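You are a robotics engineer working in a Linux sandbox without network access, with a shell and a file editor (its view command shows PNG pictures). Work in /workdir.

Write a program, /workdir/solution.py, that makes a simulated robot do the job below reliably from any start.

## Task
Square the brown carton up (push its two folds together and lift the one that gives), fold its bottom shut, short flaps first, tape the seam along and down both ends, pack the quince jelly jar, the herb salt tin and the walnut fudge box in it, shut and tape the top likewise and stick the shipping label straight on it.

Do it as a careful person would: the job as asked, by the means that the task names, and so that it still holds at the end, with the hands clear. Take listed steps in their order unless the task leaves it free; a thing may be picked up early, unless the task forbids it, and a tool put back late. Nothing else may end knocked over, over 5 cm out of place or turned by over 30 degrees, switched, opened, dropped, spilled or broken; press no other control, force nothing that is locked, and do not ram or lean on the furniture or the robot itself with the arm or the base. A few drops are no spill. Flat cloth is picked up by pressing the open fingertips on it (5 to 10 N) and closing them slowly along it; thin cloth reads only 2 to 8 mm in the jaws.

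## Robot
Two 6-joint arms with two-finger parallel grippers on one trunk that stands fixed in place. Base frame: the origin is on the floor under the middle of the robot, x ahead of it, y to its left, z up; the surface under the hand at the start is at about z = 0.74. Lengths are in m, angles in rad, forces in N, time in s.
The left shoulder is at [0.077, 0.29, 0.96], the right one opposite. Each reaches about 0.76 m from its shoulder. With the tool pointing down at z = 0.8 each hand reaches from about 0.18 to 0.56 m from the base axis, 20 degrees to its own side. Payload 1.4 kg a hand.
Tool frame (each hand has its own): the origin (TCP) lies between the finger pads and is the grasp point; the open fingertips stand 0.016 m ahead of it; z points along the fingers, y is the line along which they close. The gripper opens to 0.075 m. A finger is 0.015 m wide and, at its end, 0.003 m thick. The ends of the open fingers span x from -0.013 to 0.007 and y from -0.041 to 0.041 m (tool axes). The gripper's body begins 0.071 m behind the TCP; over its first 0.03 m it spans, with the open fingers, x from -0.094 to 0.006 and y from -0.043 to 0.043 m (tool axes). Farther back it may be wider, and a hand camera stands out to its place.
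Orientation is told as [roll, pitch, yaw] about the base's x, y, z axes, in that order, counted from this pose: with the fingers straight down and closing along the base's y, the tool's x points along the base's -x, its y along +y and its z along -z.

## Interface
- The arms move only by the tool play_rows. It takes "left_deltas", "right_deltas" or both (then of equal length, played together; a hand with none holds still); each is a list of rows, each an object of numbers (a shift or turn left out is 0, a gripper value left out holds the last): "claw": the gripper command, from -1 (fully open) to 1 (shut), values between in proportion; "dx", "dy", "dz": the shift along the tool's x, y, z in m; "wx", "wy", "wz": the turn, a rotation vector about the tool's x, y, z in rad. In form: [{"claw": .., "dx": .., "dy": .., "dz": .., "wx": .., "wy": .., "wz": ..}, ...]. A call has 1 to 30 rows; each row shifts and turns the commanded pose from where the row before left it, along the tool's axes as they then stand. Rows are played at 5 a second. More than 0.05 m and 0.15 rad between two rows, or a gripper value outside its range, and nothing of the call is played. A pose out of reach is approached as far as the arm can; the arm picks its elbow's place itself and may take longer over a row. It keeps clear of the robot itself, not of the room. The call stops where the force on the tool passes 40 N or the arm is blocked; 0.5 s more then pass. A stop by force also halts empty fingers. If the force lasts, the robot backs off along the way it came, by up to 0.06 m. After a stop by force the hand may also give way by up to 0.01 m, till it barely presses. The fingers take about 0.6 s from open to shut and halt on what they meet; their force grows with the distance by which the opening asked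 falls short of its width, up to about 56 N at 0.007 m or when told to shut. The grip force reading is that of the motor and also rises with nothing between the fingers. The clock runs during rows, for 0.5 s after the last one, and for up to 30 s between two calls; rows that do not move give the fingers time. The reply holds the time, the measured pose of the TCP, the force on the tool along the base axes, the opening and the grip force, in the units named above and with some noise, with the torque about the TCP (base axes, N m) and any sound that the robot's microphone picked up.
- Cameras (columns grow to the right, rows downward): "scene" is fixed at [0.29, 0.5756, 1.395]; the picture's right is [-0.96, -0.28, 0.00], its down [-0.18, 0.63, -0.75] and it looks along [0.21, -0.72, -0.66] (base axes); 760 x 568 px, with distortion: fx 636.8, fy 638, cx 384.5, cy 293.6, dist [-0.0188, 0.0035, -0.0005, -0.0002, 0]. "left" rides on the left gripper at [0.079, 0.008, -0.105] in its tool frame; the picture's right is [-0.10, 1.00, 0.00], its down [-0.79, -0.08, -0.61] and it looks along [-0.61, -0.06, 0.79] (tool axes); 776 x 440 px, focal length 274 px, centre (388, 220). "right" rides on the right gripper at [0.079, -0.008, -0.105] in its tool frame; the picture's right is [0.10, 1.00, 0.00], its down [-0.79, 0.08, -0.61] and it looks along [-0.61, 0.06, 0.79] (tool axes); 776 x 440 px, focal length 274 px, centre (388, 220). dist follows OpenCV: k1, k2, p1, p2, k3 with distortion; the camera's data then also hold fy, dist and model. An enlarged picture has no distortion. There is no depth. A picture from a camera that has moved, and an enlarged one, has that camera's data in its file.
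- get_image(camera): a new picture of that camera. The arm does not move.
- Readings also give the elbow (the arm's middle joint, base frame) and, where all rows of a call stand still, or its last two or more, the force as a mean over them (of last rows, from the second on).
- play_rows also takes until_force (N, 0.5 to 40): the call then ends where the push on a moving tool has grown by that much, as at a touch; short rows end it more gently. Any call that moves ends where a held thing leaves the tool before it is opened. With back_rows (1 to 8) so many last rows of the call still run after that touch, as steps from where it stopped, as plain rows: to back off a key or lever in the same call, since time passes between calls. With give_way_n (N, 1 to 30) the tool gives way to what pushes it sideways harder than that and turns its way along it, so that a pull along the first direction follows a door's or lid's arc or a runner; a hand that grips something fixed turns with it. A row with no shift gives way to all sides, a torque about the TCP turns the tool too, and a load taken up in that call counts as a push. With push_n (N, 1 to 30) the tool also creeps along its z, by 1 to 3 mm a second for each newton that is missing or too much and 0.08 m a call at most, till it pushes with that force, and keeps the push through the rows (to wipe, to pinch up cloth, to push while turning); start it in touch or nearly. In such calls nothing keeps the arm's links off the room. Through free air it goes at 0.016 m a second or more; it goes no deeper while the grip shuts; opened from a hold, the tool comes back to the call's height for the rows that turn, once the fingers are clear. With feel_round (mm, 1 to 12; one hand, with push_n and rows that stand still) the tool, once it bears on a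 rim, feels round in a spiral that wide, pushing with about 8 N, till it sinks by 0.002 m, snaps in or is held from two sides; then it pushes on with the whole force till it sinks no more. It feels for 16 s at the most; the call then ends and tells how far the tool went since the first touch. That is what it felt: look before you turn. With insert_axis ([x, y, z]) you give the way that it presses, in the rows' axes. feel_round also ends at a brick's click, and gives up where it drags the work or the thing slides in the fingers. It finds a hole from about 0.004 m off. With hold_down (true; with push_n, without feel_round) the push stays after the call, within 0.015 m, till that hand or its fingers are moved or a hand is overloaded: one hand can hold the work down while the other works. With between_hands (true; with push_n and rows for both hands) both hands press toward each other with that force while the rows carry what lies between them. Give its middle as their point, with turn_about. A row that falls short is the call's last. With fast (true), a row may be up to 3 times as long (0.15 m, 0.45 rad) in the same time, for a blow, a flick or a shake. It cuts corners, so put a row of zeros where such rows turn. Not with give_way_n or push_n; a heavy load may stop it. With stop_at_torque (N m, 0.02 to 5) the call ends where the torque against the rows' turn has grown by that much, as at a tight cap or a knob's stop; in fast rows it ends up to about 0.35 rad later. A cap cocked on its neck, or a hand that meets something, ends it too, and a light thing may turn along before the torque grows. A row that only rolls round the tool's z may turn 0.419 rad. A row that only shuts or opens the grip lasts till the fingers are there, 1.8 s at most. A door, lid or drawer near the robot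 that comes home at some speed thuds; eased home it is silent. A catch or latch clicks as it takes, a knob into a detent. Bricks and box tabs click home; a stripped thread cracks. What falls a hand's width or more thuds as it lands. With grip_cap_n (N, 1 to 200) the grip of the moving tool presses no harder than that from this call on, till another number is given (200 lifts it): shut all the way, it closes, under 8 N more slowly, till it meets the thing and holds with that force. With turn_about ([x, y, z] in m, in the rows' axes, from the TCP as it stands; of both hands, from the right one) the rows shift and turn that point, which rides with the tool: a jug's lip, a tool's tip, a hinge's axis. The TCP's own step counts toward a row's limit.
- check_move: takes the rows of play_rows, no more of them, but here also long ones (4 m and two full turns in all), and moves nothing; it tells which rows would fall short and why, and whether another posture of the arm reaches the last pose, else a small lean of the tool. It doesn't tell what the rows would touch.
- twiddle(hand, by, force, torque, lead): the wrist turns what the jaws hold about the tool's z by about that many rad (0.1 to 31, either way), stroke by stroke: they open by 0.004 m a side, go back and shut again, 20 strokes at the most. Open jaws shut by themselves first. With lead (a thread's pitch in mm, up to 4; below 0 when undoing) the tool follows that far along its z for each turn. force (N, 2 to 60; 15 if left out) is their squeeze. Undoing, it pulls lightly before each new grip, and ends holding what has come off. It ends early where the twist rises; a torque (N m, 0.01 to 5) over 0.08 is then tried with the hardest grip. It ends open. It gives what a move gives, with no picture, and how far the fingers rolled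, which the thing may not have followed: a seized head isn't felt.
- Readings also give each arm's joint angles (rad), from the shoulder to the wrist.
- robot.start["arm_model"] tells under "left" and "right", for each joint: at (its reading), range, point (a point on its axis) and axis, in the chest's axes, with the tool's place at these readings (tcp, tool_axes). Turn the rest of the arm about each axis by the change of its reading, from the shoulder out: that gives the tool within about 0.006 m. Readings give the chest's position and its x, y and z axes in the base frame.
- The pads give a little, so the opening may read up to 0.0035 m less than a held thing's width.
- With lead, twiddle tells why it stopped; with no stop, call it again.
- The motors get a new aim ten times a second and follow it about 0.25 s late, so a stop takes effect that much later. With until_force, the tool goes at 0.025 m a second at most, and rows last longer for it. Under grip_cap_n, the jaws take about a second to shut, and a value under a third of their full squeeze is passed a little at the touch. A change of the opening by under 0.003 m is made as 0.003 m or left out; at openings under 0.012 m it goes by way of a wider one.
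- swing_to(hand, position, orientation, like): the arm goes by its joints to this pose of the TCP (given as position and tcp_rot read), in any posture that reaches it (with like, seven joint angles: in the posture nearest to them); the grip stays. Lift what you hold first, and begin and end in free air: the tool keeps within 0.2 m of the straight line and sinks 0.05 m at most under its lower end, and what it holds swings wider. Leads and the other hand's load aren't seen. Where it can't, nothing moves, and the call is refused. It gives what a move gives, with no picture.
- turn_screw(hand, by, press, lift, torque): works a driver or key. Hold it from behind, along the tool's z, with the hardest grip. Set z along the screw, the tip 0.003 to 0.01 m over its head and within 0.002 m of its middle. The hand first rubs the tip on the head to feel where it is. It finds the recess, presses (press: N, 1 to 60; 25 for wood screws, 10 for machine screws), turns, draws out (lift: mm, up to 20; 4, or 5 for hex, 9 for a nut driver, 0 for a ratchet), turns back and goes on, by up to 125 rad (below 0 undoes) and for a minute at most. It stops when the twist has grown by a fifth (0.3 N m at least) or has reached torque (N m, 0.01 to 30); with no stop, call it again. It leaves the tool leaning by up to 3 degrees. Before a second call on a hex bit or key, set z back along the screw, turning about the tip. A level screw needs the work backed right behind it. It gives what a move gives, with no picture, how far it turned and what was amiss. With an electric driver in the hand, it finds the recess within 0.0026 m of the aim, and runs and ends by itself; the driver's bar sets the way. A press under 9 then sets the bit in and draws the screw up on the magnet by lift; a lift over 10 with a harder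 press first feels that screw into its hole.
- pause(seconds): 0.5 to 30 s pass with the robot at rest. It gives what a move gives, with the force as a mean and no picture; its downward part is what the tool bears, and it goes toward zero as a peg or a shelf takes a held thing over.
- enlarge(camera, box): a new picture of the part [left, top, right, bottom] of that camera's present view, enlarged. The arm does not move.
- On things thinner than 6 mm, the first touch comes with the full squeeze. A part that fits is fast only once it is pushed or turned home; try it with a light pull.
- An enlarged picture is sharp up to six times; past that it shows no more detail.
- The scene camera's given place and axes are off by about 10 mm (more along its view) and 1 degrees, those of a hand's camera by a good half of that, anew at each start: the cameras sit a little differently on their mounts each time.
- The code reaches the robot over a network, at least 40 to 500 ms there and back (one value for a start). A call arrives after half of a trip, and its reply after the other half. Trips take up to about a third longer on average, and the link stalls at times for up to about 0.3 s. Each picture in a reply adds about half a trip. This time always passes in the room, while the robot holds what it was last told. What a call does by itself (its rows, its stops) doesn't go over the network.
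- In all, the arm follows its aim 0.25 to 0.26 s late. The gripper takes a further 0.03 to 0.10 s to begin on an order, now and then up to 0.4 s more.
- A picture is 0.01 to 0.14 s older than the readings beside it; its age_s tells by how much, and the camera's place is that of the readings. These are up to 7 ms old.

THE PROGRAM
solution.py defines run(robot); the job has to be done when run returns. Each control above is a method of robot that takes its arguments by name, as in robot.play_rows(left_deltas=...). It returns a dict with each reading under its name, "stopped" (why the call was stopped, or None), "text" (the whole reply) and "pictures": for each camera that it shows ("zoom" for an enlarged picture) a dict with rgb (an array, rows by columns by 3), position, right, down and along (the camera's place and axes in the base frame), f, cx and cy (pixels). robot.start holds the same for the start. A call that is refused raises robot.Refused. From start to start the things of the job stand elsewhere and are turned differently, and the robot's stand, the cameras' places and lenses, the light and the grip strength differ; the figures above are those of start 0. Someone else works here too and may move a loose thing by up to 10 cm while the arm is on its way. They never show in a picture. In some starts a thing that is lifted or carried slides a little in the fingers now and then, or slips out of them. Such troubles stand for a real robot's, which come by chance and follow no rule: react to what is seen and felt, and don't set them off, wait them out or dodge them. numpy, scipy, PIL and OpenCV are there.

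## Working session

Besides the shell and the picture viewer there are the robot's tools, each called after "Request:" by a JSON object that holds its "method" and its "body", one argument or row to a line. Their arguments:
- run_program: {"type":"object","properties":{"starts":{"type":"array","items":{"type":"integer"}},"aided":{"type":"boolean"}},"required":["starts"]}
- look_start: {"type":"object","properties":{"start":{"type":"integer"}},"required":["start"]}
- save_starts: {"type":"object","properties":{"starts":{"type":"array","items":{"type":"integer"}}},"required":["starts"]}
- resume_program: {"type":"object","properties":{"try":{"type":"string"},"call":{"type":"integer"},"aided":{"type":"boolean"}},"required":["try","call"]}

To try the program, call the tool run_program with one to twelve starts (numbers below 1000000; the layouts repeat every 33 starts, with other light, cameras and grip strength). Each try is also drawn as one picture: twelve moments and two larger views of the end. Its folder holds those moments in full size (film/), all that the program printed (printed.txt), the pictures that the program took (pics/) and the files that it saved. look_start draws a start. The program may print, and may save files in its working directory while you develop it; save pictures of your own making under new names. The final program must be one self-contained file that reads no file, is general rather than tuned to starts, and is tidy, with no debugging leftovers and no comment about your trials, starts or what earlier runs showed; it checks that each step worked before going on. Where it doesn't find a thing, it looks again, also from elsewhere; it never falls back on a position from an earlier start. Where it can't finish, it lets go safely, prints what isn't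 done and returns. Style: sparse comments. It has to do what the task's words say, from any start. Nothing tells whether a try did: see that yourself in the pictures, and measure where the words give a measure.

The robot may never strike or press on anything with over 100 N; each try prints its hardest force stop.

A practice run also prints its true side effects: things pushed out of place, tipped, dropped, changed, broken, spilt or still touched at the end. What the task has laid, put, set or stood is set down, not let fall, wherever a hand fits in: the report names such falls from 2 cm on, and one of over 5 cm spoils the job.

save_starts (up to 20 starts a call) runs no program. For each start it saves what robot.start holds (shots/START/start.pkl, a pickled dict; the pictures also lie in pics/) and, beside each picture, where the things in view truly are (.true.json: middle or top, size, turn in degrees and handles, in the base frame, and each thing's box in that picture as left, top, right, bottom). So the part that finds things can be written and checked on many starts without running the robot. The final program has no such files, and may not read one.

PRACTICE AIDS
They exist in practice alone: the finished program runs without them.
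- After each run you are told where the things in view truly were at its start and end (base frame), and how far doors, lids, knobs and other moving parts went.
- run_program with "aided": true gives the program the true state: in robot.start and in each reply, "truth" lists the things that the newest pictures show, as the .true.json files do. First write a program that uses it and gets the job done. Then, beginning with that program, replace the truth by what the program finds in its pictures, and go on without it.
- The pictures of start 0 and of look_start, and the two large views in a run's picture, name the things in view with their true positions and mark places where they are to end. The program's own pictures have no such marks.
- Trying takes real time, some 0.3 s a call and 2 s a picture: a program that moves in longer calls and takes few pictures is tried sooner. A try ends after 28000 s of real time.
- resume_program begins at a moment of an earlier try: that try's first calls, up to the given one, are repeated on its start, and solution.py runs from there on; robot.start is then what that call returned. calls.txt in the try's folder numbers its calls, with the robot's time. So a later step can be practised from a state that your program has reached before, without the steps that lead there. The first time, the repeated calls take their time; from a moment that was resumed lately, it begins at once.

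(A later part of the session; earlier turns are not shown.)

```bash
cd /workdir; cat src/b_arm.py src/d_things.py
```

```text
# ---------------------------------------------------------------- the arms

LOW = np.array([-2.583, -1.536, 0.035, -1.536, 0.035, -2.059])
HIGH = np.array([3.019, 2.059, 3.054, 1.536, 3.107, 2.059])
STIFFNESS = np.array([80, 80, 80, 10, 10, 10.0])
UPPER, FORE, BEND, WRIST = 0.264, 0.2523, 0.2402, 0.0737
FLANGE = np.array([0.0442, 0.0, 0.1665])
DOWN = np.diag([-1.0, 1.0, -1.0])
TIP = np.array([0.003, 0.0, 0.016])
OPEN = 0.075
LINK_POINTS = (np.linspace(.55, 1, 4), [1], np.linspace(.16, 1, 6), [.5, 1], [1])


def base_of(hand):
    return np.array([0.06, -0.3 * SIDE[hand], 0.96])


def chain(hand, q):
    """Tool pose, points along the arm from the shoulder to the wrist's motor, and the elbow's two sides."""
    s = SIDE[hand]
    q = np.moveaxis(q, -1, 0)
    H = rz(s * q[0])
    shoulder = base_of(hand) + H[..., 0] * 0.02
    elbow = shoulder + (H @ ry(q[1]))[..., 2] * UPPER
    wrist = elbow + (H @ ry(q[1] + q[2] - BEND))[..., 2] * FORE
    F = H @ ry(q[1] + q[2] + q[3])
    end = wrist + F[..., 2] * WRIST
    R = F @ rx(s * (q[4] - np.pi / 2)) @ rz(s * q[5])
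    forearm = elbow - (H @ ry(q[1] + q[2]))[..., 0] * FORE * np.sin(BEND)
    joints = (shoulder, elbow, forearm, wrist, end, end - F[..., 0] * 0.058)
    return pose(R, end + R @ FLANGE), joints, (elbow - H[..., 1] * 0.028, elbow + H[..., 1] * 0.028)


def fk(hand, q):
    return chain(hand, q)[0]


def ik(hand, T):
    """Joint angles, and how far they stay from their limits."""
    s, R = SIDE[hand], T[..., :3, :3]
    d = T[..., :3, 3] - R @ FLANGE - base_of(hand)
    swing = np.arctan2(d[..., 1], d[..., 0])
    Q = rz(-swing) @ R
    yaw = np.arcsin(np.clip(-Q[..., 1, 2], -1, 1))
    pitch = wrap(np.arctan2(Q[..., 0, 2], Q[..., 2, 2]) - 2.3) + 2.3
    M = rx(-yaw) @ ry(-pitch) @ Q
    r = np.hypot(d[..., 0], d[..., 1]) - 0.02 - WRIST * np.sin(pitch)
    z = d[..., 2] - WRIST * np.cos(pitch)
    span = np.hypot(r, z)
    bend = np.arccos(np.clip((span ** 2 - UPPER ** 2 - FORE ** 2) / (2 * UPPER * FORE), -1, 1))
    lean = np.arctan2(r, z) - np.arctan2(FORE * np.sin(bend), UPPER + FORE * np.cos(bend))
    q = np.stack([s * swing, lean, bend + BEND, pitch - lean - bend - BEND, s * yaw + np.pi / 2,
                  s * np.arctan2(M[..., 1, 0], M[..., 0, 0])], -1)
    return q, np.minimum(np.minimum(q - LOW, HIGH - q).min(-1), (UPPER + FORE - span) * 10)


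def levers(hand, q, point):
    """How a point of the tool moves with each joint."""
    P = apply(fk(hand, q[..., None, :] + np.r_[np.zeros((1, 6)), np.eye(6)] * 1e-6), point)
    return (P[..., 1:, :] - P[..., :1, :]) / 1e-6


def leaning(hand, q, push, point=TIP):
    """The angles that have to be asked of the soft joints for a push at q."""
    return q + levers(hand, q, point) @ push / STIFFNESS


# Sections of a finger: z, least x and thickness.
SECTIONS = np.array([[.016, -.002, .003], [0, -.018, .005], [-.02, -.038, .012], [-.037, -.057, .02],
                     [-.052, -.093, .025], [-.066, -.093, .025]])


def finger_points():
    points = []
    for z in (.016, .008, 0, -.008, -.016, -.025, -.034, -.043, -.052, -.064):
        x, thick = (np.interp(-z, -SECTIONS[:, 0], SECTIONS[:, k]) for k in (1, 2))
        points += [[u, y, z] for u in np.linspace(x, .007, 2 + int((.007 - x) / .016)) for y in (0, thick)]
    return np.array(points)


FINGER = finger_points()
PALM = np.vstack([shell([-.095, -.042, -.086], [.007, .042, -.062], .018),
                  rings([-.044, 0], .029, np.arange(-.1, -.2, -.02), 10),
                  shell([.077, -.019, -.132], [.099, .019, -.11], .02),
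                  [[x, 0, -.122] for x in np.arange(-.01, .08, .015)]])
SLAB = box(np.eye(4), [-.3, -.39, .8], [.163, .39, .896])
# The robot refuses a commanded pose that meets its own body; solids called 'told' are held against that pose.
FIXTURES = {'table': box(np.eye(4), [.2, -1, .6], [1.2, 1, TABLE]), 'slab': SLAB, 'told slab': SLAB,
            **{f'told {hand} base': cylinder(shift(base_of(hand)), .065, -.07, .05) for hand in HANDS}}
REST = {'left': fk('left', np.array([.3, -.75, 1.8, 1.3, 1.57, -.3])),
        'right': fk('right', np.array([.15, -.6, 1.85, 1.3, 1.57, .3]))}


def hand_points(width):
    finger = FINGER + EY * width / 2
    return np.vstack([finger, finger * [1, -1, 1], PALM])


def palm_solids(T, face):
    return [box(T, [-.095, -.042, -.086], [.007, .042, face]), box(T, [-.015, -.019, -.132], [.099, .019, -.11]),
            cylinder(T @ shift([-.044, 0, 0]), .03, -.2, -.08)]


def arm_solids(hand, q, width, footing=np.eye(4), cuts=(.016, 0, -.02, -.052)):
    T, joints, elbow = chain(hand, q)
    T, joints, elbow = footing @ T, apply(footing, joints), apply(footing, elbow)
    solids = [rod(a, b, .042) for a, b in [*zip(joints, joints[1:]), elbow]] + palm_solids(T, cuts[-1])
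    for z0, z1 in zip(cuts, cuts[1:]):
        x, thick = (np.interp(-max(z1, z0 - 0.017), -SECTIONS[:, 0], SECTIONS[:, k]) for k in (1, 2))
        solids += [box(T, [x, s * width / 2, z0], [.007, s * (width / 2 + thick), z1]) for s in (-1, 1)]
    return {f'{hand} arm {k}': solid for k, solid in enumerate(solids)}


def told(solids):
    return {'told ' + name: solid for name, solid in solids.items()}


def orientations(count=6000):
    """Rotations spread evenly (a super-Fibonacci spiral)."""
    k = np.arange(count) + 0.5
    r, s = np.sqrt(k / count), np.sqrt(1 - k / count)
    a, b = 2 * np.pi * k / np.sqrt(2), 2 * np.pi * k / 1.533751168755204
    return Rotation.from_quat(np.c_[r * np.sin(a), r * np.cos(a), s * np.sin(b), s * np.cos(b)]).as_matrix()


ORIENTATIONS = orientations()
WOBBLES = np.random.default_rng(0).normal(size=(60, 3))


def variants(R, *turns, weight=0.3):
    """R turned about each of the given axes by up to so many degrees either way, and a cost for each."""
    options = np.reshape(R, (-1, 3, 3))
    cost = np.zeros(len(options))
    for axis, most in turns:
        angles = rad(np.linspace(-most, most, 1 + 2 * min(7, round(most / 6))))
        options = (rotv(angles[:, None] * unit(axis))[:, None] @ options).reshape(-1, 3, 3)
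        cost = np.hypot(weight * angles[:, None] * (45 / most) ** 0.5, cost).ravel()
    return options, cost


class Limb:
    """Plans for one arm. Its links stand off the motors' angles by the offsets, and its base by the footing."""

    def __init__(self, hand):
        self.hand = hand
        self.adjust(np.zeros(6), np.eye(4))

    def adjust(self, offsets, footing):
        self.offsets, self.footing = offsets, footing
        self.low, self.high = LOW + np.maximum(offsets, 0), HIGH + np.minimum(offsets, 0)

    def tool(self, q):
        return self.footing @ fk(self.hand, q)

    def solve(self, T):
        """The links' angles, and how far they and the motors stay from their limits."""
        q, margin = ik(self.hand, inv(self.footing) @ T)
        return q, np.minimum(margin, np.minimum(q - self.low, self.high - q).min(-1))

    def angles(self, T):
        return self.solve(T)[0]

    def within_reach(self, T, margin=0.12):
        """The pose, with the tool tipped away from the shoulder as far as the wrist needs it."""
        across = unit(np.cross(T[:3, 3] - base_of(self.hand), EZ))
        tipped = pose(rotv(rad(np.arange(0, 60, 2.0))[:, None] * across) @ T[:3, :3], T[:3, 3])
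        return tipped[np.argmax(np.minimum(self.solve(tipped)[1], margin))]

    def solids(self, T, width, push=0 * EZ):
        """The arm with its tool at T, as it stands and as it is told to."""
        q = self.angles(T)
        return {**arm_solids(self.hand, q, width, self.footing),
                **told(arm_solids(self.hand, leaning(self.hand, q, push) - self.offsets, width))}

    def clearance(self, q, points, solids, grace=0.0, most=0.03, lean=0.0):
        """Least distance of the arm and of the tool's points from the solids, for each row of q."""
        def away(q, footing, names, most):
            T, joints, elbow = chain(self.hand, q)
            links = [a + (b - a) * t for a, b, span in zip(joints, joints[1:], LINK_POINTS) for t in span]
            T, links, least = footing @ T, apply(footing, np.stack([*elbow, *links], 1)), np.full(len(q), most)
            middle = apply(T, points.mean(0))
            for name in names:
                if name != f'told {self.hand} base':
                    least = np.minimum(least, distance(solids[name], links).min(1) - .042)
                near = np.flatnonzero(distance(solids[name], middle) < radius + least)
                if len(near):
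                    gaps = distance(solids[name], apply(T[near], points)) + grace
                    least[near] = np.minimum(least[near], gaps.min(1))
            return least

        radius = np.linalg.norm(points - points.mean(0), axis=1).max()
        guarded = {name for name in solids if name.startswith('told')}
        refused = away(q + lean - self.offsets, np.eye(4), guarded, most)
        return np.minimum(away(q, self.footing, solids.keys() - guarded, most), (refused + .006) * most / (most + .006))

    def best_of(self, options, stages, points, cost=0.0, room=0.012, grace=0.0):
        """The best way to hold the tool, and its merit (1 at best).

        stages: (frame, solids[, push]); the tool stands at frame @ option in each.
        """
        q, margin = self.solve(np.array([stage[0] for stage in stages])[:, None] @ options)
        lean = np.zeros(q.shape)
        for k, stage in enumerate(stages):
            if len(stage) > 2:
                lean[k] = leaning(self.hand, q[k], stage[2]) - q[k]
                margin[k] = np.minimum(margin[k], self.solve(self.tool(q[k] + lean[k]))[1] + 0.15)
        reach = np.minimum(margin.min(0) / 0.3, 1)
        reach[np.abs(np.diff(q, axis=0)).max((0, 2), initial=0) > 2.5] = -1
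        cost = np.broadcast_to(cost, reach.shape)
        order = np.argsort(cost - reach)
        best = (-np.inf, 0, -9.0)
        for part in np.array_split(order, 1 + len(order) // 24):
            merit = reach[part].copy()
            for k, (_, solids, *_) in enumerate(stages):
                alive = np.flatnonzero((merit - cost[part] > best[0]) & (merit > 0))
                if len(alive):
                    free = self.clearance(q[k, part[alive]], points, solids, grace, room, lean[k, part[alive]])
                    merit[alive] = np.minimum(merit[alive], free / room)
            k = np.argmax(merit - cost[part])
            if merit[k] - cost[part[k]] > best[0]:
                best = (merit[k] - cost[part[k]], part[k], merit[k])
        return best[1], best[2]

    def select(self, what, options, stages, points, cost=0.0, room=0.012):
        k, merit = self.best_of(options, stages, points, cost, room)
        need(merit > 0.1, f'the {self.hand} hand finds no way to {what}')
        return k

    def choose(self, what, stages, cost):
        """The best way to touch the origins of the stages' frames with the shut fingertips."""
        points, options = hand_points(0), ORIENTATIONS
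        grace = np.maximum(0, 0.02 - 0.4 * np.linalg.norm(points - TIP, axis=1))
        for spread in (0.1, 0.04, None):
            options = options[cost(options) < 1]
            holds = pose(options, -options @ TIP)
            k, merit = self.best_of(holds, stages, points, cost(options), 0.02, grace)
            if spread:
                options = options[k] @ rotv(np.r_[np.zeros((1, 3)), WOBBLES * spread])
        need(merit > 0.1, f'the {self.hand} hand finds no way to {what}')
        return holds[k]


def route(arm, start, goal, points, solids, room=0.022):
    """Joint angles that lead from start to goal clear of the solids, or None."""
    ends = np.array([start, goal])
    tight = np.minimum(room, arm.clearance(ends, points, solids) - 0.002)

    def free(a, b):
        q = a + (b - a) * np.linspace(0, 1, 2 + int(np.abs((b - a) * [2, 2, 2, 1, 1, .5]).max() / .05))[1:, None]
        away = np.abs(q[:, None] - ends).max(-1)
        wanted = np.minimum(room, (tight + 0.04 * np.maximum(away - 0.1, 0)).min(1))
        return (arm.clearance(q, points, solids) >= wanted).all() and arm.tool(q)[:, 0, 3].min() > 0.17

    if free(start, goal):
        return [start, goal]
    random = np.random.default_rng(1)
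    trees = [[start], [goal]]
    parents = [[None], [None]]

    def grow(side, target, steps):
        k = int(np.argmin(np.linalg.norm(np.array(trees[side]) - target, axis=1)))
        for _ in range(steps):
            d = target - trees[side][k]
            step = trees[side][k] + d * min(1, 0.3 / max(np.linalg.norm(d), 1e-9))
            if not free(trees[side][k], step):
                break
            trees[side].append(step)
            parents[side].append(k)
            k = len(trees[side]) - 1
            if np.allclose(step, target):
                return k, True
        return k, False

    for turn in range(1500):
        side = turn % 2
        middle = start + (goal - start) * random.random() + [0, -.2, -.1, 0, 0, 0]
        target = np.clip(middle + random.normal(size=6) * min(.7, .25 + turn / 300), arm.low + .12, arm.high - .12)
        target[2] = max(target[2], BEND + 0.35)
        k = grow(side, target, 2)[0]
        j, met = grow(1 - side, trees[side][k], 20)
        if met:
            halves = []
            for tree, parent, i in zip(trees, parents, (j, k) if side else (k, j)):
                halves.append([])
                while i is not None:
                    halves[-1].append(tree[i])
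                    i = parent[i]
            path = halves[0][::-1] + halves[1][1:]
            for _ in range(2):
                short, i = [start], 0
                while i < len(path) - 1:
                    i = next((j for j in range(len(path) - 1, i + 1, -1) if free(path[i], path[j])), i + 1)
                    short.append(path[i])
                path = [a + (b - a) * t for a, b in zip(short, short[1:]) for t in (0, .3, .7)] + [goal]
            return short
    return None
# ---------------------------------------------------------------- the things

LONG, SHORT, CARD, FLAP = 0.21, 0.145, 0.0035, 0.0735
CREASE = {'front': 0.053, 'right': 0.049, 'back': 0.053, 'left': 0.049}
ENDS = {'bottom': -1, 'top': 1}
LID = 0.053 + CARD / 2
FRONT, BACK = ('front', 'bottom'), ('back', 'bottom')
SHORTS = (('right', 'bottom'), ('left', 'bottom'))


class Carton:
    """Frame: middle of the front wall's outside; x to the right wall, y to the top, z to the back wall."""

    def __init__(self, frame, angle, flaps=None):
        self.frame, self.angle, self.flaps = frame, angle, dict(flaps or {})

    def but(self, frame=None, angle=None, flaps=None):
        return Carton(self.frame if frame is None else frame, self.angle if angle is None else angle,
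                      {**self.flaps, **(flaps or {})})

    def wall(self, name):
        """Frame on the inside of a wall, at the fold where it begins (x along it, z inward), and its length."""
        turn, x, up, length = {'front': (0, -1, 0, LONG), 'right': (self.angle, 1, 0, SHORT),
                               'back': (np.pi, 1, 1, LONG), 'left': (np.pi + self.angle, -1, 1, SHORT)}[name]
        fold = np.array([x * LONG / 2, 0, CARD]) + up * SHORT * ry(-self.angle)[:, 0]
        return self.frame @ pose(ry(-turn), fold), length

    def flap(self, name, end, angle=None):
        """Frame in the middle of a flap's crease: y toward its free edge, z to its inner side."""
        W, length = self.wall(name)
        angle = self.flaps.get((name, end), 0) if angle is None else angle
        return W @ pose(rz(np.pi * (end == 'bottom')) @ rx(angle), [length / 2, ENDS[end] * CREASE[name], -CARD / 2])

    def panels(self):
        """Name, frame and two opposite corners of each piece of card."""
        for name, half in CREASE.items():
            W, length = self.wall(name)
            yield name, W, [0, -half, -CARD], [length, half, 0]
            for end in ENDS:
                yield (name, end), self.flap(name, end), [CARD - length / 2, 0, -CARD / 2], \
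                    [length / 2 - CARD, FLAP, CARD / 2]

    def solids(self, without=()):
        return {str(name): box(T, lo, hi) for name, T, lo, hi in self.panels() if name not in without}

    def points(self):
        return np.vstack([apply(T, shell(lo, [*hi[:2], lo[2]], 0.035)) for _, T, lo, hi in self.panels()])

    def resting(self):
        return self.but(raised(self.frame, TABLE - self.points()[:, 2].min()))

    def upright(self):
        """Whether it stands on a shut end."""
        return self.flaps.get(('front', 'top')) == np.pi / 2

    def middle(self):
        return apply(self.frame, EZ * CARD + SHORT / 2 * ry(-self.angle)[:, 0])

    def lid(self):
        """Frame on the shut 'bottom': x along the seam to the right wall, y to the back wall, z outward."""
        return pose(self.frame[:3, :3] @ rx(np.pi / 2), self.middle() - self.frame[:3, 1] * LID)

    def folded(self, front, back, short=None):
        """The same carton with its 'bottom' flaps folded by so many degrees."""
        shorts = {} if short is None else dict.fromkeys(SHORTS, rad(short))
        return self.but(flaps={FRONT: rad(front), BACK: rad(back), **shorts})


def standing(x, y, yaw, angle=np.pi / 2, upright=False):
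    """The carton on end. Its upper end is called 'bottom'; the lower one is shut once it is turned for packing."""
    c = Carton(pose(rz(yaw) @ rx(-np.pi / 2)), angle, {(name, 'top'): upright * np.pi / 2 for name in CREASE})
    return c.but(shift([x, y, TABLE + (LID if upright else CREASE['front'] + FLAP)] - c.middle()) @ c.frame)


GOODS = {'box': (.11, .05, .036), 'jar': (.054, .054, .075), 'tin': (.052, .052, .06)}
ROLLER = np.array([.1415, -.0505, .029])
LABEL, LABEL_HEIGHT = np.array([0.1, 0.064]), 0.075


def solids_of(name, T):
    """The solids of a loose thing that stands at T; those of the label are its stand's."""
    if name == 'gun':
        return {'roll': cylinder(T @ shift([.037, .0075, 0]), .0545, 0, .058),
                'roller': cylinder(T @ shift(ROLLER * [1, 1, 0]), .012, 0, .056),
                'blade': box(T, [.09, -.045, 0], [.135, -.022, .056]),
                'handle': box(T, [-.1535, -.028, .014], [-.03, -.006, .044])}
    if name == 'label':
        return {'post': box(T, [-.004, -.024, 0], [.07, .024, .074]),
                'plate': box(T, [-.022, -.021, .068], [.065, .021, .074]),
                'foot': box(T, [-.0225, -.045, 0], [.0825, .045, .017])}
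    x, y, z = GOODS[name]
    return {'': box(T, [-x / 2, -y / 2, 0], [x / 2, y / 2, z]) if name == 'box' else cylinder(T, x / 2, 0, z)}


def points_of(name):
    if name == 'gun':
        return np.vstack([rings([.037, .0075], .0545, (0, .029, .058), 16), rings(ROLLER, .012, (0, .029, .056), 8),
                          shell([-.1535, -.028, .014], [-.03, -.006, .044], .025)])
    x, y, z = GOODS[name]
    return shell([-x / 2, -y / 2, 0], [x / 2, y / 2, z], .02) if name == 'box' else rings([0, 0], x / 2, (0, z / 2, z))
```

```bash
cd /workdir; cat src/c_rig.py; ls runs/089_start110 | head -30; sed -n 108,120p runs/089_start110/calls.txt | cut -c1-300
```

```text
# ---------------------------------------------------------------- moving

FRICTION = np.array([.006, .005, .007, .01, .012, .012])
BEARING = np.array([1, 2.7, 2.2, 1, 1, 1])
PLAY = np.array([.003, .0025, .0015, .0015, .002, .002])
FLEX, HAND_WEIGHT, HAND_CENTRE = 0.1, 12.0, np.array([-.035, 0, -.1])


def timed(poses, step, turn):
    """Poses along a path, one a row, with a gentle start and end."""
    ends = np.r_[0, np.cumsum([max(d / step, a / turn, 1e-6) for d, a in map(gap, poses, poses[1:])])]
    for n in range(1, 999):
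        k = np.arange(n)
        speed = np.minimum(1, np.minimum((k + 1) / 2, (n - k) ** 1.5 / 8))
        if speed.sum() >= ends[-1] or (n >= 3 and ends[-1] < 0.3):
            break
    places = np.interp(np.cumsum(speed) / speed.sum() * ends[-1], ends, np.arange(len(ends)))
    pieces = np.minimum(places.astype(int), len(poses) - 2)
    return [between(poses[i], poses[i + 1], t - i) for i, t in zip(pieces, places)]


class Arm(Limb):
    """One arm: turns wanted true poses and pushes into rows, allowing for offsets, friction and give."""

    def __init__(self, hand, reading):
        super().__init__(hand)
        self.point, self.mount, self.lag = TIP, np.eye(4), np.zeros(6)
        self.note(reading)
        self.carry()
        self.jaws = self.width
        self.lens = inv(self.read) @ camera_pose(reading['pictures'][hand])
        self.sync()

    def note(self, reading):
        roll, pitch, yaw = reading[self.hand + '_tcp_rot']
        self.read = pose(rz(yaw) @ ry(pitch) @ rx(roll) @ DOWN, reading[self.hand + '_position'])
        self.width = reading[self.hand + '_width']

    def sync(self):
        self.trim, self.push = np.zeros(6), np.zeros(3)
        self.command, self.aim, self.doubt = self.read, self.now(), 1.0

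    def state(self):
        return self.command, self.aim, self.lag, self.trim, self.push

    def restore(self, state):
        self.command, self.aim, self.lag, self.trim, self.push = state

    def realign(self):
        """After a free move, corrects the running sum of the rows by where the arm has come to rest."""
        if not self.weight:
            q = ik(self.hand, self.read)[0]
            self.command, self.doubt = between(self.command, fk(self.hand, q + self.drag(q)), self.doubt), 0.3

    def carry(self, points=(), weight=0.0, centre=TIP, held=None):
        """Notes a load: its shape and weight, and in held its name and the tool's pose on it."""
        self.load, self.weight, self.centre, self.held = np.reshape(points, (-1, 3)), weight, centre, held
        self.held_width = self.width

    def lost_load(self):
        return self.held is not None and self.width < self.held_width - 0.012

    def points(self):
        return np.vstack([hand_points(self.jaws), self.load])

    def give(self, q, push):
        """How far the motors yield to the push and the load."""
        return leaning(self.hand, q, push, self.point) + leaning(self.hand, q, EZ * self.weight, self.centre) - 2 * q

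    def own(self, q):
        return leaning(self.hand, q, EZ * HAND_WEIGHT, HAND_CENTRE) - q

    def slack(self, q, push):
        """How far the motors stand from the links."""
        return FLEX * (self.give(q, push) + self.own(q)) + self.lag * PLAY - self.offsets

    def drag(self, q):
        """How far friction and weight keep the motors from their command."""
        own = self.own(q)
        return self.lag * (FRICTION + 0.11 * np.abs(own * BEARING + self.give(q, self.push))) + 0.06 * own

    def joints(self):
        q = ik(self.hand, self.read)[0]
        return q - self.slack(q, self.push)

    def now(self):
        return self.tool(self.joints())

    def asked(self, T, push):
        """The angles to ask for, so that the tool stands at T and pushes so."""
        q = self.angles(T)
        return q + self.give(q, push) + self.slack(q, push)

    def row(self, T):
        q = self.angles(T)
        step = q - self.angles(self.aim)
        self.aim = T
        self.lag = np.clip(self.lag + step / 0.002, -1, 1)
        self.trim = self.trim * np.exp(-np.abs(step) / 0.05)
        D = inv(self.command) @ fk(self.hand, self.asked(T, self.push) + self.drag(q) + self.trim)
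        v = np.r_[D[:3, 3], logr(D[:3, :3])]
        v /= max(1, np.linalg.norm(v[:3]) / 0.0499, np.linalg.norm(v[3:]) / 0.1499)
        self.command = nudge(self.command, v)
        return dict(zip(('dx', 'dy', 'dz', 'wx', 'wy', 'wz'), map(float, v)))


class Rig:
    """Both arms, and the solids that they have to keep clear of."""

    def __init__(self, robot):
        self.robot = robot
        self.arms = {hand: Arm(hand, robot.start) for hand in HANDS}
        self.things, self.sounds = {}, []
        self.scene, self.scene_fix = robot.start['pictures']['scene'], np.eye(4)

    def __getitem__(self, hand):
        return self.arms[hand]

    def call(self, name, **arguments):
        reply = getattr(self.robot, name)(**arguments)
        if 'left_position' in reply:
            for arm in self.arms.values():
                arm.note(reply)
        self.sounds += re.findall(r'\b(?:rip|snap)\b', reply['text'])
        return reply

    def solids(self, hand=None, without=(), **more):
        """All known solids; with a hand, those of the other arm too."""
        solids = dict(FIXTURES)
        for thing, parts in {**self.things, **more}.items():
            if thing not in without:
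                solids.update({f'{thing} {name}': part for name, part in parts.items()})
        if hand:
            other = self[other_of(hand)]
            solids.update(arm_solids(other.hand, other.angles(other.aim), other.jaws, other.footing))
            solids.update(told(arm_solids(other.hand, ik(other.hand, other.command)[0], other.jaws)))
            if len(other.load):
                solids['load'] = box(other.aim, other.load.min(0), other.load.max(0))
        return solids

    def view(self, camera, around=None, margin=0.002):
        """A new picture. That of the scene is enlarged to the part that holds the given points."""
        if camera == 'scene':
            size = np.array(self.scene['rgb'].shape[1::-1])
            middle, half = size / 2, size / 2
            if around is not None:
                Y = apply(inv(self.scene_fix @ camera_pose(self.scene)), around)
                pixels = Y[:, :2] / Y[:, 2:] * self.scene['f'] + [self.scene['cx'], self.scene['cy']]
                half = half * np.clip((np.ptp(pixels, axis=0) / size).max(), 0.25, 1)
                middle = np.clip((pixels.min(0) + pixels.max(0)) / 2, half, size - half)
            corners = [int(v) for v in np.r_[middle - half, middle + half]]
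            data = self.call('enlarge', camera=camera, box=corners)['pictures']['zoom']
            T = self.scene_fix @ camera_pose(data)
        else:
            data, arm = self.call('get_image', camera=camera)['pictures'][camera], self[camera]
            arm.read = camera_pose(data) @ inv(arm.lens)
            T = arm.now() @ arm.mount @ arm.lens
        return View(camera, data, T, self.blockers(T[:3, 3], margin))

    def blockers(self, eye, margin=0.002):
        """The solids of the robot that may stand in a camera's way."""
        solids = []
        for hand, arm in self.arms.items():
            body = arm_solids(hand, arm.joints(), arm.width, arm.footing, np.linspace(.016, -.06, 12))
            solids += grown(body, margin).values()
            if len(arm.load):
                solids.append(box(arm.now(), arm.load.min(0), arm.load.max(0)))
        return [solid for solid in solids if distance(solid, eye) > 0.012]

    def play(self, paths, jaws=None, pushes=None, late=False, **options):
        """Follows a pose a row with each hand, while its push goes over to the one given."""
        count = max(map(len, paths.values()))
        pushes = {hand: push if np.ndim(push) == 2 else np.linspace(self[hand].push, push, count + 1)[1:]
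                  for hand, push in (pushes or {}).items()}
        for hand, path in paths.items():
            need(self[hand].solve(np.array(path))[1].min() > -0.02, f'the {hand} hand cannot reach')
        jaws = {hand: np.atleast_1d(widths) for hand, widths in (jaws or {}).items()}
        for hand, widths in jaws.items():
            self[hand].jaws = widths[-1]
        first = 0
        while first < count:
            rows, states = {hand + '_deltas': [] for hand in paths}, [{hand: self[hand].state() for hand in paths}]
            for i in range(first, min(count, first + 30)):
                for hand, path in paths.items():
                    arm = self[hand]
                    if hand in pushes:
                        arm.push = pushes[hand][min(i, len(pushes[hand]) - 1)]
                    row = arm.row(path[min(i, len(path) - 1)])
                    if hand in jaws and (not late or i >= len(path) - 4):
                        row['claw'] = float(np.clip(1 - 2 * jaws[hand][min(i, len(jaws[hand]) - 1)] / OPEN, -1, 1))
                    rows[hand + '_deltas'].append(row)
                states.append({hand: self[hand].state() for hand in paths})
            reply = self.call('play_rows', **rows, **options)
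            if reply['stopped']:
                first += self.stopped(reply['stopped'], states, jaws)
                count = max(count, first + 2)
            else:
                first += self.played(reply['text'], states)
            need(not any(arm.lost_load() for arm in self.arms.values()), 'a thing slipped out of the fingers')

    def played(self, text, states):
        """How many rows were played: one that falls short is the last, and it may only do so by a little."""
        shorts = re.findall(r'(\w+) hand out of reach.*?row (\d+).*?short by ([\d.]+) m and ([\d.]+) rad', text)
        row = min((int(found[1]) for found in shorts), default=len(states) - 1)
        for hand, state in states[row].items():
            self[hand].restore(state)
        for hand, _, *short in shorts:
            arm, before, short = self[hand], states[row - 1][hand][0], np.array(short, float)
            missed = short @ [1, .1] / (np.dot(gap(arm.command, before), [1, .1]) + 1e-9)
            arm.command = between(arm.command, before, min(1, missed))
            if (short > [0.025, 0.14]).any():
                arm.aim = arm.now()
                raise Failed(f'the {hand} hand fell short')
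        return row

    def stopped(self, reason, states, jaws):
        """The row to go on from, if all that stopped the call was that something touched by both fingers left them."""
        found = re.search(r'row (\d+) \((\w+) hand\): the held thing left', reason)
        if found and not any(self[hand].push.any() for hand in HANDS if hand not in states[0]):
            arm, row = self[found[2]], int(found[1])
            if not len(arm.load) and (arm.hand in jaws or arm.jaws > 0.001):
                for hand, state in states[row].items():
                    self[hand].restore((self[hand].read, *state[1:]))
                return row
        for arm in self.arms.values():
            arm.sync()
        raise Failed(f'the arm was stopped ({reason})')

    def move(self, step=0.035, turn=0.11, jaws=None, pushes=None, **goals):
        """Straight moves through the given pose or poses of each hand."""
        paths = {hand: timed([self[hand].aim, *np.reshape(goal, (-1, 4, 4))], step, turn)
                 for hand, goal in goals.items()}
        self.play(paths, jaws, pushes)

    def together(self, goals, step=0.015, turn=0.09, jaws=None, pushes=None):
        """Like move, with the fingertips of both hands passing their poses at the same times."""
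        ways = {hand: [T @ shift(TIP) for T in (self[hand].aim, *np.reshape(goal, (-1, 4, 4)))]
                for hand, goal in goals.items()}
        lengths = np.max([[max(d / step, a / turn) for d, a in map(gap, way, way[1:])] for way in ways.values()], 0)
        ends = np.r_[0, np.cumsum(lengths + 1e-6)]
        clock = [T[0, 3] for T in timed([np.eye(4), shift(EX * ends[-1])], 1, 1)]
        places = np.minimum(np.interp(clock, ends, np.arange(len(ends))), len(lengths) - 1e-9)
        self.play({hand: [between(way[int(t)], way[int(t) + 1], t % 1) @ shift(-TIP) for t in places]
                   for hand, way in ways.items()}, jaws, pushes)

    def press(self, rows=4, **pushes):
        self.play({hand: [self[hand].aim] * rows for hand in pushes}, pushes=pushes)

    def grip(self, hand, width, rows=1, **options):
        self.play({hand: [self[hand].aim] * rows}, {hand: width}, **options)

    def path_to(self, hand, goal, jaws, solids):
        arm = self[hand]
        q, margin = arm.solve(goal)
        need(margin > 0, f'the {hand} hand cannot reach')
        points = np.vstack([arm.points(), hand_points(jaws)[:2 * len(FINGER)]])
        corners = route(arm, arm.angles(arm.aim), q, points, solids)
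        need(corners, f'no free way for the {hand} hand')
        steps = [a + (b - a) * t for a, b in zip(corners, corners[1:]) for t in np.arange(12) / 12]
        return timed(list(arm.tool(np.array(steps + [q]))), 0.042, 0.13)

    def travel(self, jaws=None, without=(), **goals):
        """Takes the hands to their goals round all that is known, together where that is safe."""
        jaws = jaws or {}
        if len(goals) == 2:
            paths = {hand: self.path_to(hand, goal, jaws.get(hand, self[hand].jaws), self.solids(None, without))
                     for hand, goal in goals.items()}
            if self.apart(paths):
                self.sweep(paths, jaws)
                return
        for hand, goal in goals.items():
            path = self.path_to(hand, goal, jaws.get(hand, self[hand].jaws), self.solids(hand, without))
            self.sweep({hand: path}, jaws)

    def sweep(self, paths, jaws):
        self.play(paths, {hand: jaws[hand] for hand in paths if hand in jaws}, dict.fromkeys(paths, 0 * EZ), late=True)
        for hand, path in paths.items():
            if len(path) > 4 and gap(self[hand].now(), self[hand].aim)[0] < 0.03:
                self[hand].realign()

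    def apart(self, paths):
        arm = self['right']
        for i in range(max(map(len, paths.values()))):
            left, right = (paths[hand][min(i, len(paths[hand]) - 1)] for hand in HANDS)
            if arm.clearance(arm.angles(right)[None], arm.points(), self['left'].solids(left, OPEN))[0] < 0.025:
                return False
        return True

    def settle(self, *hands, tries=3, within=0.0022):
        """Takes out what friction has left of the way to the aim."""
        need(max(gap(self[h].now(), self[h].aim)[0] for h in hands) < 0.025, 'a hand is held up')
        for _ in range(tries):
            off = [h for h in hands if (np.array(gap(self[h].now(), self[h].aim)) > [within, 0.015]).any()]
            for arm in map(self.arms.get, off):
                miss = arm.angles(arm.aim) - arm.joints()
                onward = np.sign(miss) * arm.lag > 0.9
                large = np.abs(miss) > np.where(onward, 0.003, 0.004)
                arm.trim = np.where(large, np.where(onward, arm.trim + 0.65 * miss, -0.3 * miss), arm.trim)
                arm.lag = np.where(large, np.sign(miss), arm.lag)
            if off:
                self.play({hand: [self[hand].aim] * 2 for hand in off})


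def other_of(hand):
    return 'left' if hand == 'right' else 'right'
calls.txt
film
film.png
fit_074.pkl
fit_085.pkl
fit_089.pkl
fit_124.pkl
fit_127.pkl
fit_139.pkl
fit_143.pkl
fit_167.pkl
fit_171.pkl
fit_193.pkl
fit_197.pkl
fit_219.pkl
fit_223.pkl
fit_235.pkl
fit_239.pkl
fit_263.pkl
fit_267.pkl
fit_289.pkl
fit_293.pkl
fit_307.pkl
fit_311.pkl
fit_335.pkl
fit_339.pkl
fit_361.pkl
fit_365.pkl
fit_387.pkl
fit_391.pkl
108 227.5 s play_rows
109 227.8 s get_image
110 230.4 s play_rows
111 230.8 s get_image
112 232.7 s play_rows
113 233.0 s get_image
114 235.0 s play_rows
115 235.4 s get_image
116 238.6 s play_rows
117 238.9 s get_image
118 240.7 s play_rows
119 242.3 s play_rows
120 242.6 s get_image
```

```bash
cd /workdir; cat dev/lab.py; cat tmp/p1.py; cat tmp/lab_solution.py
```

```text
"""Development harness: loads src/*.py, adds truth-based looking, marks and prints."""
import os, sys, glob, pickle, time
for _f in sorted(glob.glob('/workdir/src/[a-z]_*.py')): exec(compile(open(_f).read(), _f, 'exec'))
np.set_printoptions(precision=3, suppress=True, linewidth=220)
DRY = bool(os.environ.get('DRY')); deg = np.degrees
def mm(v): return np.round(np.asarray(v)*1000).astype(int)
def true_carton(things):
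    """Carton from one picture's truth."""
    t = {x['name'].replace('brown carton ', ''): x for x in things}
    w = [v['now'] if 'back' not in k else 180-v['now'] for k, v in t.items() if k.endswith('wall')]
    if not w: return None
    c = Carton(np.eye(4), rad(w[0])); P = []; Q = []; A = []; B = []
    for k, v in t.items():
        s = k.split()
        if k == 'brown carton': P.append(EZ*CARD/2); Q.append(v['centre'])
        elif s[-1] == 'wall':
            W, L = c.wall(s[0]); P.append(apply(W, [L/2, 0, -CARD/2])); Q.append(v['centre']); A.append(-EY); B.append(v['axis'])
        elif s[-1] == 'flap':
            F = c.flap(s[0], s[1], 0); P.append(F[:3, 3]); Q.append(v['pivot']); A.append(F[:3, 0]); B.append(v['axis']); c.flaps[s[0], s[1]] = rad(v['now'])
    P, Q = np.array(P), np.array(Q); R = Rotation.align_vectors(np.r_[Q-Q.mean(0), np.array(B)*.07], np.r_[P-P.mean(0), np.array(A)*.07])[0].as_matrix()
    c.frame = pose(R, Q.mean(0)-R@P.mean(0)); return c
def describe(c):
    R = c.frame[:3, :3]
    return (f"mid={mm(c.middle())} x={R[:,0].round(2)} y={R[:,1].round(2)} wall={deg(c.angle):.1f} " +
            ' '.join(f'{k[0][0]}{k[1][0]}={deg(a):.0f}' for k, a in sorted(c.flaps.items(), key=lambda a: a[0][::-1]) if abs(a) > .03))
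def why(arm, H, stages, P, grace=0.):
    for F, S, *f in stages:
        q, m = arm.solve(F@H); lean = leaning(arm.hand, q, f[0])-q if f else 0.; d = {k: arm.clearance(q[None], P, {k: v}, grace, .03, lean)[0] for k, v in S.items()}; k = min(d, key=d.get)
        print(f'     p={mm((F@H)[:3,3])} z={(F@H)[:3,2].round(2)} q={q.round(2)} m={m:.2f} {k} {d[k]*1000:.0f}')
def canon(c, packed=None):
    """True carton relabelled so that its upper end is 'bottom' and x points to the left."""
    if abs(c.frame[2,1])<.7: return c
    M=c.middle(); R=c.frame[:3,:3]; fl=dict(c.flaps); ang=c.angle; sw={'front':'back','back':'front','left':'right','right':'left','top':'bottom','bottom':'top'}
    if R[2,1]>0: R=R@rx(np.pi); ang=np.pi-ang; fl={(sw[n] if n in('front','back') else n,sw[e]):a for (n,e),a in fl.items()}
    if R[1,0]<0: R=R@ry(np.pi); fl={(sw[n],e):a for (n,e),a in fl.items()}
    n=Carton(pose(R),ang,fl); return n.but(shift(M-n.middle())@n.frame)

NAMES={'box':'walnut fudge box','jar':'quince jelly jar','tin':'herb salt tin','gun':'red tape gun','label':'shipping label'}
OPT=dict(cheat=False,debug=True,quiet=False,roller=1)
def _getstate(v): return {k:x for k,x in v.__dict__.items() if k!='colour'}
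def _setstate(v,d):
    v.__dict__.update(d); red,green,blue=np.log(cv2.GaussianBlur(v.rgb.astype(np.float32),(0,0),.6)+4).transpose(2,0,1)
    v.colour=np.dstack([red-green,green-blue,(red+green+blue)/3]); v.colour[~v.free]=np.nan
View.__getstate__=_getstate; View.__setstate__=_setstate
def caller(k=2): return sys._getframe(k).f_code.co_name
def cdiff(c,t):
    d=logr(c.frame[:3,:3]@t.frame[:3,:3].T); fl=[f'{k[0][0]}{k[1][0]}{deg(c.flaps.get(k,0)-a):+.0f}' for k,a in t.flaps.items() if abs(c.flaps.get(k,0)-a)>.1]
    e=(c.middle()-t.middle())*1000; bad=np.linalg.norm(e)>6 or np.linalg.norm(d)>.06 or abs(c.angle-t.angle)>.08
    return f"err={e.round(1)} rot={deg(d).round(1)} wall{deg(c.angle-t.angle):+.1f} {' '.join(fl)}",bad
class Lab(Job):
    def __init__(s, robot):
        s.n=0; s.t=0; s.truth={}; s.tc=None; s.M=np.eye(4); s.fits=[]; s.take(robot.start); Job.__init__(s,robot)
    def take(s,r):
        if r.get('truth') and not DRY:
            for t in r['truth']: s.truth[t['name']]=t
            s.tc=true_carton(r['truth']) or s.tc
    def true(s): return canon(s.tc.but(s.M@s.tc.frame))
    def true_place(s,name):
        t=s.truth[NAMES[name]]; return s.M@planar(*t['centre'][:2],rad(t['yaw']+90*(name=='label')))
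    def call(s,name,**k):
        r=Job.call(s,name,**k); s.n+=1; s.take(r)
        if name=='play_rows' and not DRY:
            with open('joints.pkl','ab') as f:
                for h,a in s.arms.items():
                    if h+'_deltas' in k: q=ik(h,a.read)[0]; pickle.dump(dict(n=s.n,hand=h,cmd=ik(h,a.command)[0],read=q,aim=a.angles(a.aim),at=a.joints(),give=a.give(q,a.push),lag=a.lag,push=a.push,weight=a.weight,rows=len(k[h+'_deltas']),F=r[h+'_force'],who=caller(4)+'.'+caller(3)),f)
        if any('out of reach' in k for k in r): print('  SHORT',s.n,caller(4),caller(5),[k for k in r if 'out of reach' in k][0][:150])
        if 'left_position' in r:
            s.r=r; s.t=r['time']; extra=[l for l in r['text'].split('\n') if l.strip() and not l.startswith(('time','left_','right_','chest','left joints','right joints','stops so far'))]
            if extra: print('  TEXT',s.n,' / '.join(extra)[:200])
        return r
    def play(s,paths,jaws=None,pushes=None,**o):
        if DRY:
            out={}
            for h,p in paths.items():
                a=s[h]; q=a.angles(np.array(p[::2]+p[-1:])); P=np.vstack([hand_points(np.ravel((jaws or {}).get(h,a.jaws))[-1]),a.load])
                push=np.reshape((pushes or {}).get(h,a.push),(-1,3))[-1]; lean=np.zeros(q.shape); lean[-1]=a.give(q[-1],push)
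                for k,v in s.solids(None if len(paths)==2 else h,['carton']).items():
                    if k not in('table','load') and (d:=a.clearance(q,P[:len(P)-len(a.load)*k.startswith('told')],{k:v},lean=lean).min())<.003 and not (k.split()[0] in NAMES and k.split()[0]==getattr(s,'cur',0)): out[h[0]+':'+k]=int(d*1000)
            if len(paths)==2:
                d=min(s['right'].clearance(s['right'].angles(paths['right'][min(i,len(paths['right'])-1)])[None],s['right'].points(),s['left'].solids(paths['left'][min(i,len(paths['left'])-1)],s['left'].jaws))[0] for i in range(0,max(map(len,paths.values())),2))
                if d<.005: out['arms']=int(d*1000)
            f=sys._getframe(1)
            while f.f_code.co_name in('move','press','grip','settle','together','play'): f=f.f_back
            if out: print('  CLOSE',f.f_code.co_name,f.f_lineno,out)
        Job.play(s,paths,jaws,pushes,**o)
        if DRY:
            for h,w in (jaws or {}).items():
                if np.ravel(w)[-1]==0:
                    f=sys._getframe(1); W=.002
                    while f:
                        if f.f_code.co_name=='pick_up': W=GRIPS[f.f_locals['name']][0]
                        f=f.f_back
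                    s[h].width=s.robot.w[h]=W
    def survey(s):
        if not DRY:
            Job.survey(s); print('  found',*[f"{k} {mm((s.places[k]-s.true_place(k))[:2,3])}" for k in NAMES if NAMES[k] in s.truth],'table',mm(s.table[:2,3]),deg(heading(s.table[:3,0])).round(),s.width,len(s.things['others'])); return
        L=pickle.load(open('/workdir/dev/layouts.pkl','rb'))[s.robot.n]; s.believe(Carton(L['carton'],FLAT)); s.table,s.width,s.things['others']=L['table']
        for k in NAMES: s.note(k,L[k])
        R=np.random.default_rng(s.robot.n+100*int(os.environ.get('SEED',0)))
        for h in HANDS:
            if os.environ.get('SEED'):
                o=rad(np.clip(R.normal(size=6)*[.3,.3,.4,4,1.8,3.3],-7.5,7.5)); s[h].adjust(o,shift(fk(h,PLAIN)[:3,3]-fk(h,PLAIN+o)[:3,3]+R.normal(size=3)*.003))
            s.robot.T[h]=s[h].read=ASIDE[h]; s[h].aim=s[h].tool(s[h].joints()); s[h].sync()
        if os.environ.get('SEED'): print('off',*[deg(s[h].offsets[3:5]).round().astype(int) for h in HANDS])
    def debug_cal(s,x,a,b):
        t=s.truth['brown carton']; s.M=planar(*x[-3:])@inv(planar(*t['centre'][:2],rad(t['yaw'])))
        print(f'  cal {np.median(abs(a)):.2f} {np.median(abs(b)):.2f}',*[f'{deg(y[:6]).round(1)} {mm(y[12:17])}' for y in np.split(x[:-3],2)],'flat',mm(x[-3:-1]),deg(x[-1]).round(),'off',mm(x[-3:-1]-t['centre'][:2]),(deg(x[-1])-t['yaw']).round(1))
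    def see(s,name,hand,**k):
        s.cur=name
        if DRY:
            if k: s.visit(hand,s.places[name][:3,3]+EZ*.04,[.4,0,-1],.22)
            return s.places[name]
        s.truth.pop(NAMES[name],None); before=s.places[name]; s.seen=[]
        try: G=Job.see(s,name,hand,**k)
        finally: pickle.dump((s.seen,name,before,s.true_place(name) if NAMES[name] in s.truth else None),open(f'see_{s.n:03}.pkl','wb'))
        if NAMES[name] in s.truth:
            T=s.true_place(name); print(f'[{s.n} {s.t:.0f}s] {caller()} {name} at',mm(G[:2,3]),'moved',mm((G-before)[:2,3]),'err',((G-T)[:2,3]*1000).round(1),deg(wrap(heading(G[:3,0])-heading(T[:3,0]),SYMMETRY[name] or 1e-9)).round(1),'tilt',s.truth[NAMES[name]].get('tilt'),len(s.seen))
        return G
    def view(s,*a,**k):
        if DRY: return None
        v=Job.view(s,*a,**k); s.seen=getattr(s,'seen',[])[-7:]+[v]; return v
    def debug_fit(s,views,guesses,radius,c,share,error):
        s.fits.append(f"{''.join(v.camera[0] for v in views)}:{share:.2f}/{error*1000:.1f}"); s.last=(views,guesses,radius)
    def see_carton(s,*guesses,**k):
        if DRY: s.believe(guesses[0]); return s.carton
        who=caller(3) if caller() in('review','confirm') else caller(); who+='?'*(caller()=='confirm')
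        s.fits=[]
        try: c=Job.see_carton(s,*guesses,**k)
        except Failed:
            if not OPT['cheat']: raise
            c=guesses[0]
        finally: pickle.dump((*s.last,s.true()),open(f'fit_{s.n:03}.pkl','wb'))
        t=s.true(); text,bad=cdiff(c,t); print(f'[{s.n} {s.t:.0f}s]',who,describe(t),'|',text,*s.fits,'BAD'*int(bad))
        if bad and OPT['cheat']:
            g=min(guesses,key=lambda g:gap(g.frame,t.frame)[1]+abs(g.angle-t.angle)); s.believe(g.but(t.frame,t.angle if g.angle!=FLAT else None,{k:a for k,a in t.flaps.items() if g.flaps.get(k)!=np.pi/2}))
        return s.carton
    def debug(s,tag):
        if tag.startswith('HITCH'): print(f'[{s.n} {s.t:.0f}s]',tag); assert not DRY,tag
        if DRY or not OPT['debug']: return
        s.call('get_image',camera='scene'); c=s.true(); F=c.lid() if abs(c.frame[2,1])>.7 else c.frame
        print(f'[{s.n} {s.t:.0f}s] ({tag})',describe(c),*[f"{h[0]}:{mm(apply(inv(F)@s[h].now(),s[h].point))} e={mm(F[:3,:3].T@(apply(s[h].now(),s[h].point)-apply(s[h].aim,s[h].point)))}" for h in HANDS])
    def debug_roller(s,lid,H,place,along,up):
        if DRY or not OPT['roller']: return
        R=s['right']; G=R.now()@inv(H); r=s.r; t=''
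        if OPT['roller']>1:
            s.truth.pop(NAMES['gun'],None); s.call('get_image',camera='scene'); g=s.truth.get(NAMES['gun'])
            if g:
                L=s.true().lid(); c,h=apply(s.M,g['centre']),apply(s.M,g['handles'][0]); Q=Rotation.align_vectors([h-c,G[:3,2]],[[-.094,-.017,0],EZ],[np.inf,1])[0].as_matrix()
                t=f"true {mm(apply(inv(L),c+Q@(ROLLER-[0,0,.029])))} slip {deg(logr(G[:3,:3].T@Q)).round(0)} tilt {g['tilt']} lid {mm((inv(lid)@L)[:3,3])}"
        print(f"   {s.n} {np.array([*place,along,up])} at {mm(apply(inv(lid)@G,ROLLER))} w {R.width*1000:.1f} F {(lid[:3,:3].T@r['right_force']).round(0)}",t)
    def debug_tape(s,views,F,lengths):
        print('  tape',''.join(v.camera[0] for v in views),tape_cover(views,F,lengths)); pickle.dump((views,F,lengths,s.true()),open(f'tape_{s.n:03}_{len(lengths)}_{lengths[0]*1000:.0f}.pkl','wb'))
    def debug_label(s,views,L,x,share,errors):
        t=s.truth.get(NAMES['label']); print('  label',''.join(v.camera[0] for v in views),(x*[1000,1000,57,1000,57,57]).round(1),f'{share:.2f}',(errors[:3]*[1000,1000,57]).round(1),'true',mm(apply(s.M,t['centre'])-L[:3,3]),deg(wrap(rad(t['yaw']+90)+heading(s.M[:3,0])-heading(L[:3,0]),np.pi)).round(1),t['tilt'])
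        pickle.dump((views,L),open(f'label_{s.n:03}.pkl','wb'))
    def mark(s,name):
        if not DRY: pickle.dump({k:v for k,v in s.__dict__.items() if k not in('robot','seen','last','r')},open(f'mark_{name}.pkl','wb')); print('MARK',name,'call',s.n)
def describe(c):
    R=c.frame[:3,:3]
    return (f"{mm(c.middle())} yaw={deg(heading(R[:,0])):.0f} up={R[2,1]:.2f} wall={deg(c.angle):.1f} "+' '.join(f'{k[0][0]}{k[1][0]}={deg(a):.0f}' for k,a in sorted(c.flaps.items(),key=lambda a:a[0][::-1]) if abs(a)>.05 and not(k[1]=='top' and abs(a-1.57)<.1)))
_best_of=Limb.best_of
def best_of(arm,options,*a,**k):
    i,m=_best_of(arm,options,*a,**k); f=sys._getframe(1)
    if (f.f_code.co_name=='select' or (f.f_code.co_name=='choose' and f.f_locals['spread'] is None)) and m<(.45 if OPT["quiet"] else OPT.get("low",.5)):
        T=a[0][0][0]@(options[i] if np.ndim(options)==3 else options[0,i]); print(f"  low {arm.hand[0]} {f.f_locals['what']}: m={m:.2f} z={T[:3,2].round(2)}")
        if m<OPT.get('why',.2) and np.ndim(options)==3 and not OPT['quiet']: why(arm,options[i],a[0],a[1],a[4] if len(a)>4 else 0.)
    return i,m
Limb.best_of=best_of
if DRY: short_of_flap=lambda *a:.004
def start(robot,steps,mark=None):
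    if not DRY: sys.stdout=open('log.txt','w',buffering=1)
    if mark:
        g=Lab.__new__(Lab); g.__dict__.update(pickle.load(open(f'/workdir/runs/{mark}.pkl','rb'))); g.robot=robot
        if DRY: robot.T={h:g[h].command for h in HANDS}; robot.w={h:g[h].width for h in HANDS}
    else: g=Lab(robot)
    for k in steps:
        try:
            g.expect()
            if callable(k): k(g)
            else: STEPS[k][1](g); g.mark(f's{k}')
        except Failed as e:
            print('FAILED',k,e)
            if DRY and not OPT['quiet']: raise
            break
    return g
if DRY:
    taped=lambda rig: [rig.travel(**{h:view_pose(rig,h,apply(rig.carton.lid(),[w*.1085,0,-.025]),-w*rig.carton.lid()[:3,0]-.7*EZ,.26)}) or rig.travel(**{h:b}) for h,w,b in (('right',-1,rig['right'].aim),('left',1,rig['left'].aim))]
    see_label=lambda rig,L,loose:(np.eye(4),1)
    Arm.realign=lambda s:None
    _now=Arm.now; Arm.now=lambda s: s.aim if hasattr(s,'aim') else _now(s)
def torques(g,F):
    for h in HANDS:
        a=g[h]; qc=ik(h,a.command)[0]; qr=ik(h,a.read)[0]; R=F[:3,:3].T
        print(f'     {h[0]} cmd-read',mm(qc-qr),'ff',mm(a.give(qr,a.push)),'lag',a.lag.round(1),'miss',mm(a.angles(a.aim)-a.joints()),'F',(R@g.r[h+'_force']).round(0))
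import sys,os; os.environ['DRY']='1'; sys.path.insert(0,'/workdir/dev')
from dry import Dummy
from lab import *
import lab
def rig(n=3,l=(0,0,0),r=(0,0,0)):
    g=Lab(Dummy(n)); g.survey()
    for h,w in zip(HANDS,(l,r)):
        o=rad(np.r_[0,0,0,w]); g[h].adjust(o,shift(fk(h,PLAIN)[:3,3]-fk(h,PLAIN+o)[:3,3])); g.robot.T[h]=g[h].read=REST[h]; g[h].sync()
    for k in GOODS: g.things.pop(k)
    g.note('gun',planar(.36,-.66,.3)); return g
if __name__=='__main__':
    OPT['why']=.6
    for l in (0,4):
        g=rig(l=(l,0,0)); g.believe(standing(*SPOT[True],upright=True).folded(0,0,80))
        try: bend_front_flap(g)
        except Failed as e: print(e)
    g=rig(l=(7,-3,0),r=(-1,-4,0)); g.believe(standing(*SPOT[False]))
    try: fold_short_flaps(g)
    except Failed as e: print(e)
import sys; sys.path.insert(0,'/workdir/dev')
from lab import *
def run(robot): start(robot,range(11))
```

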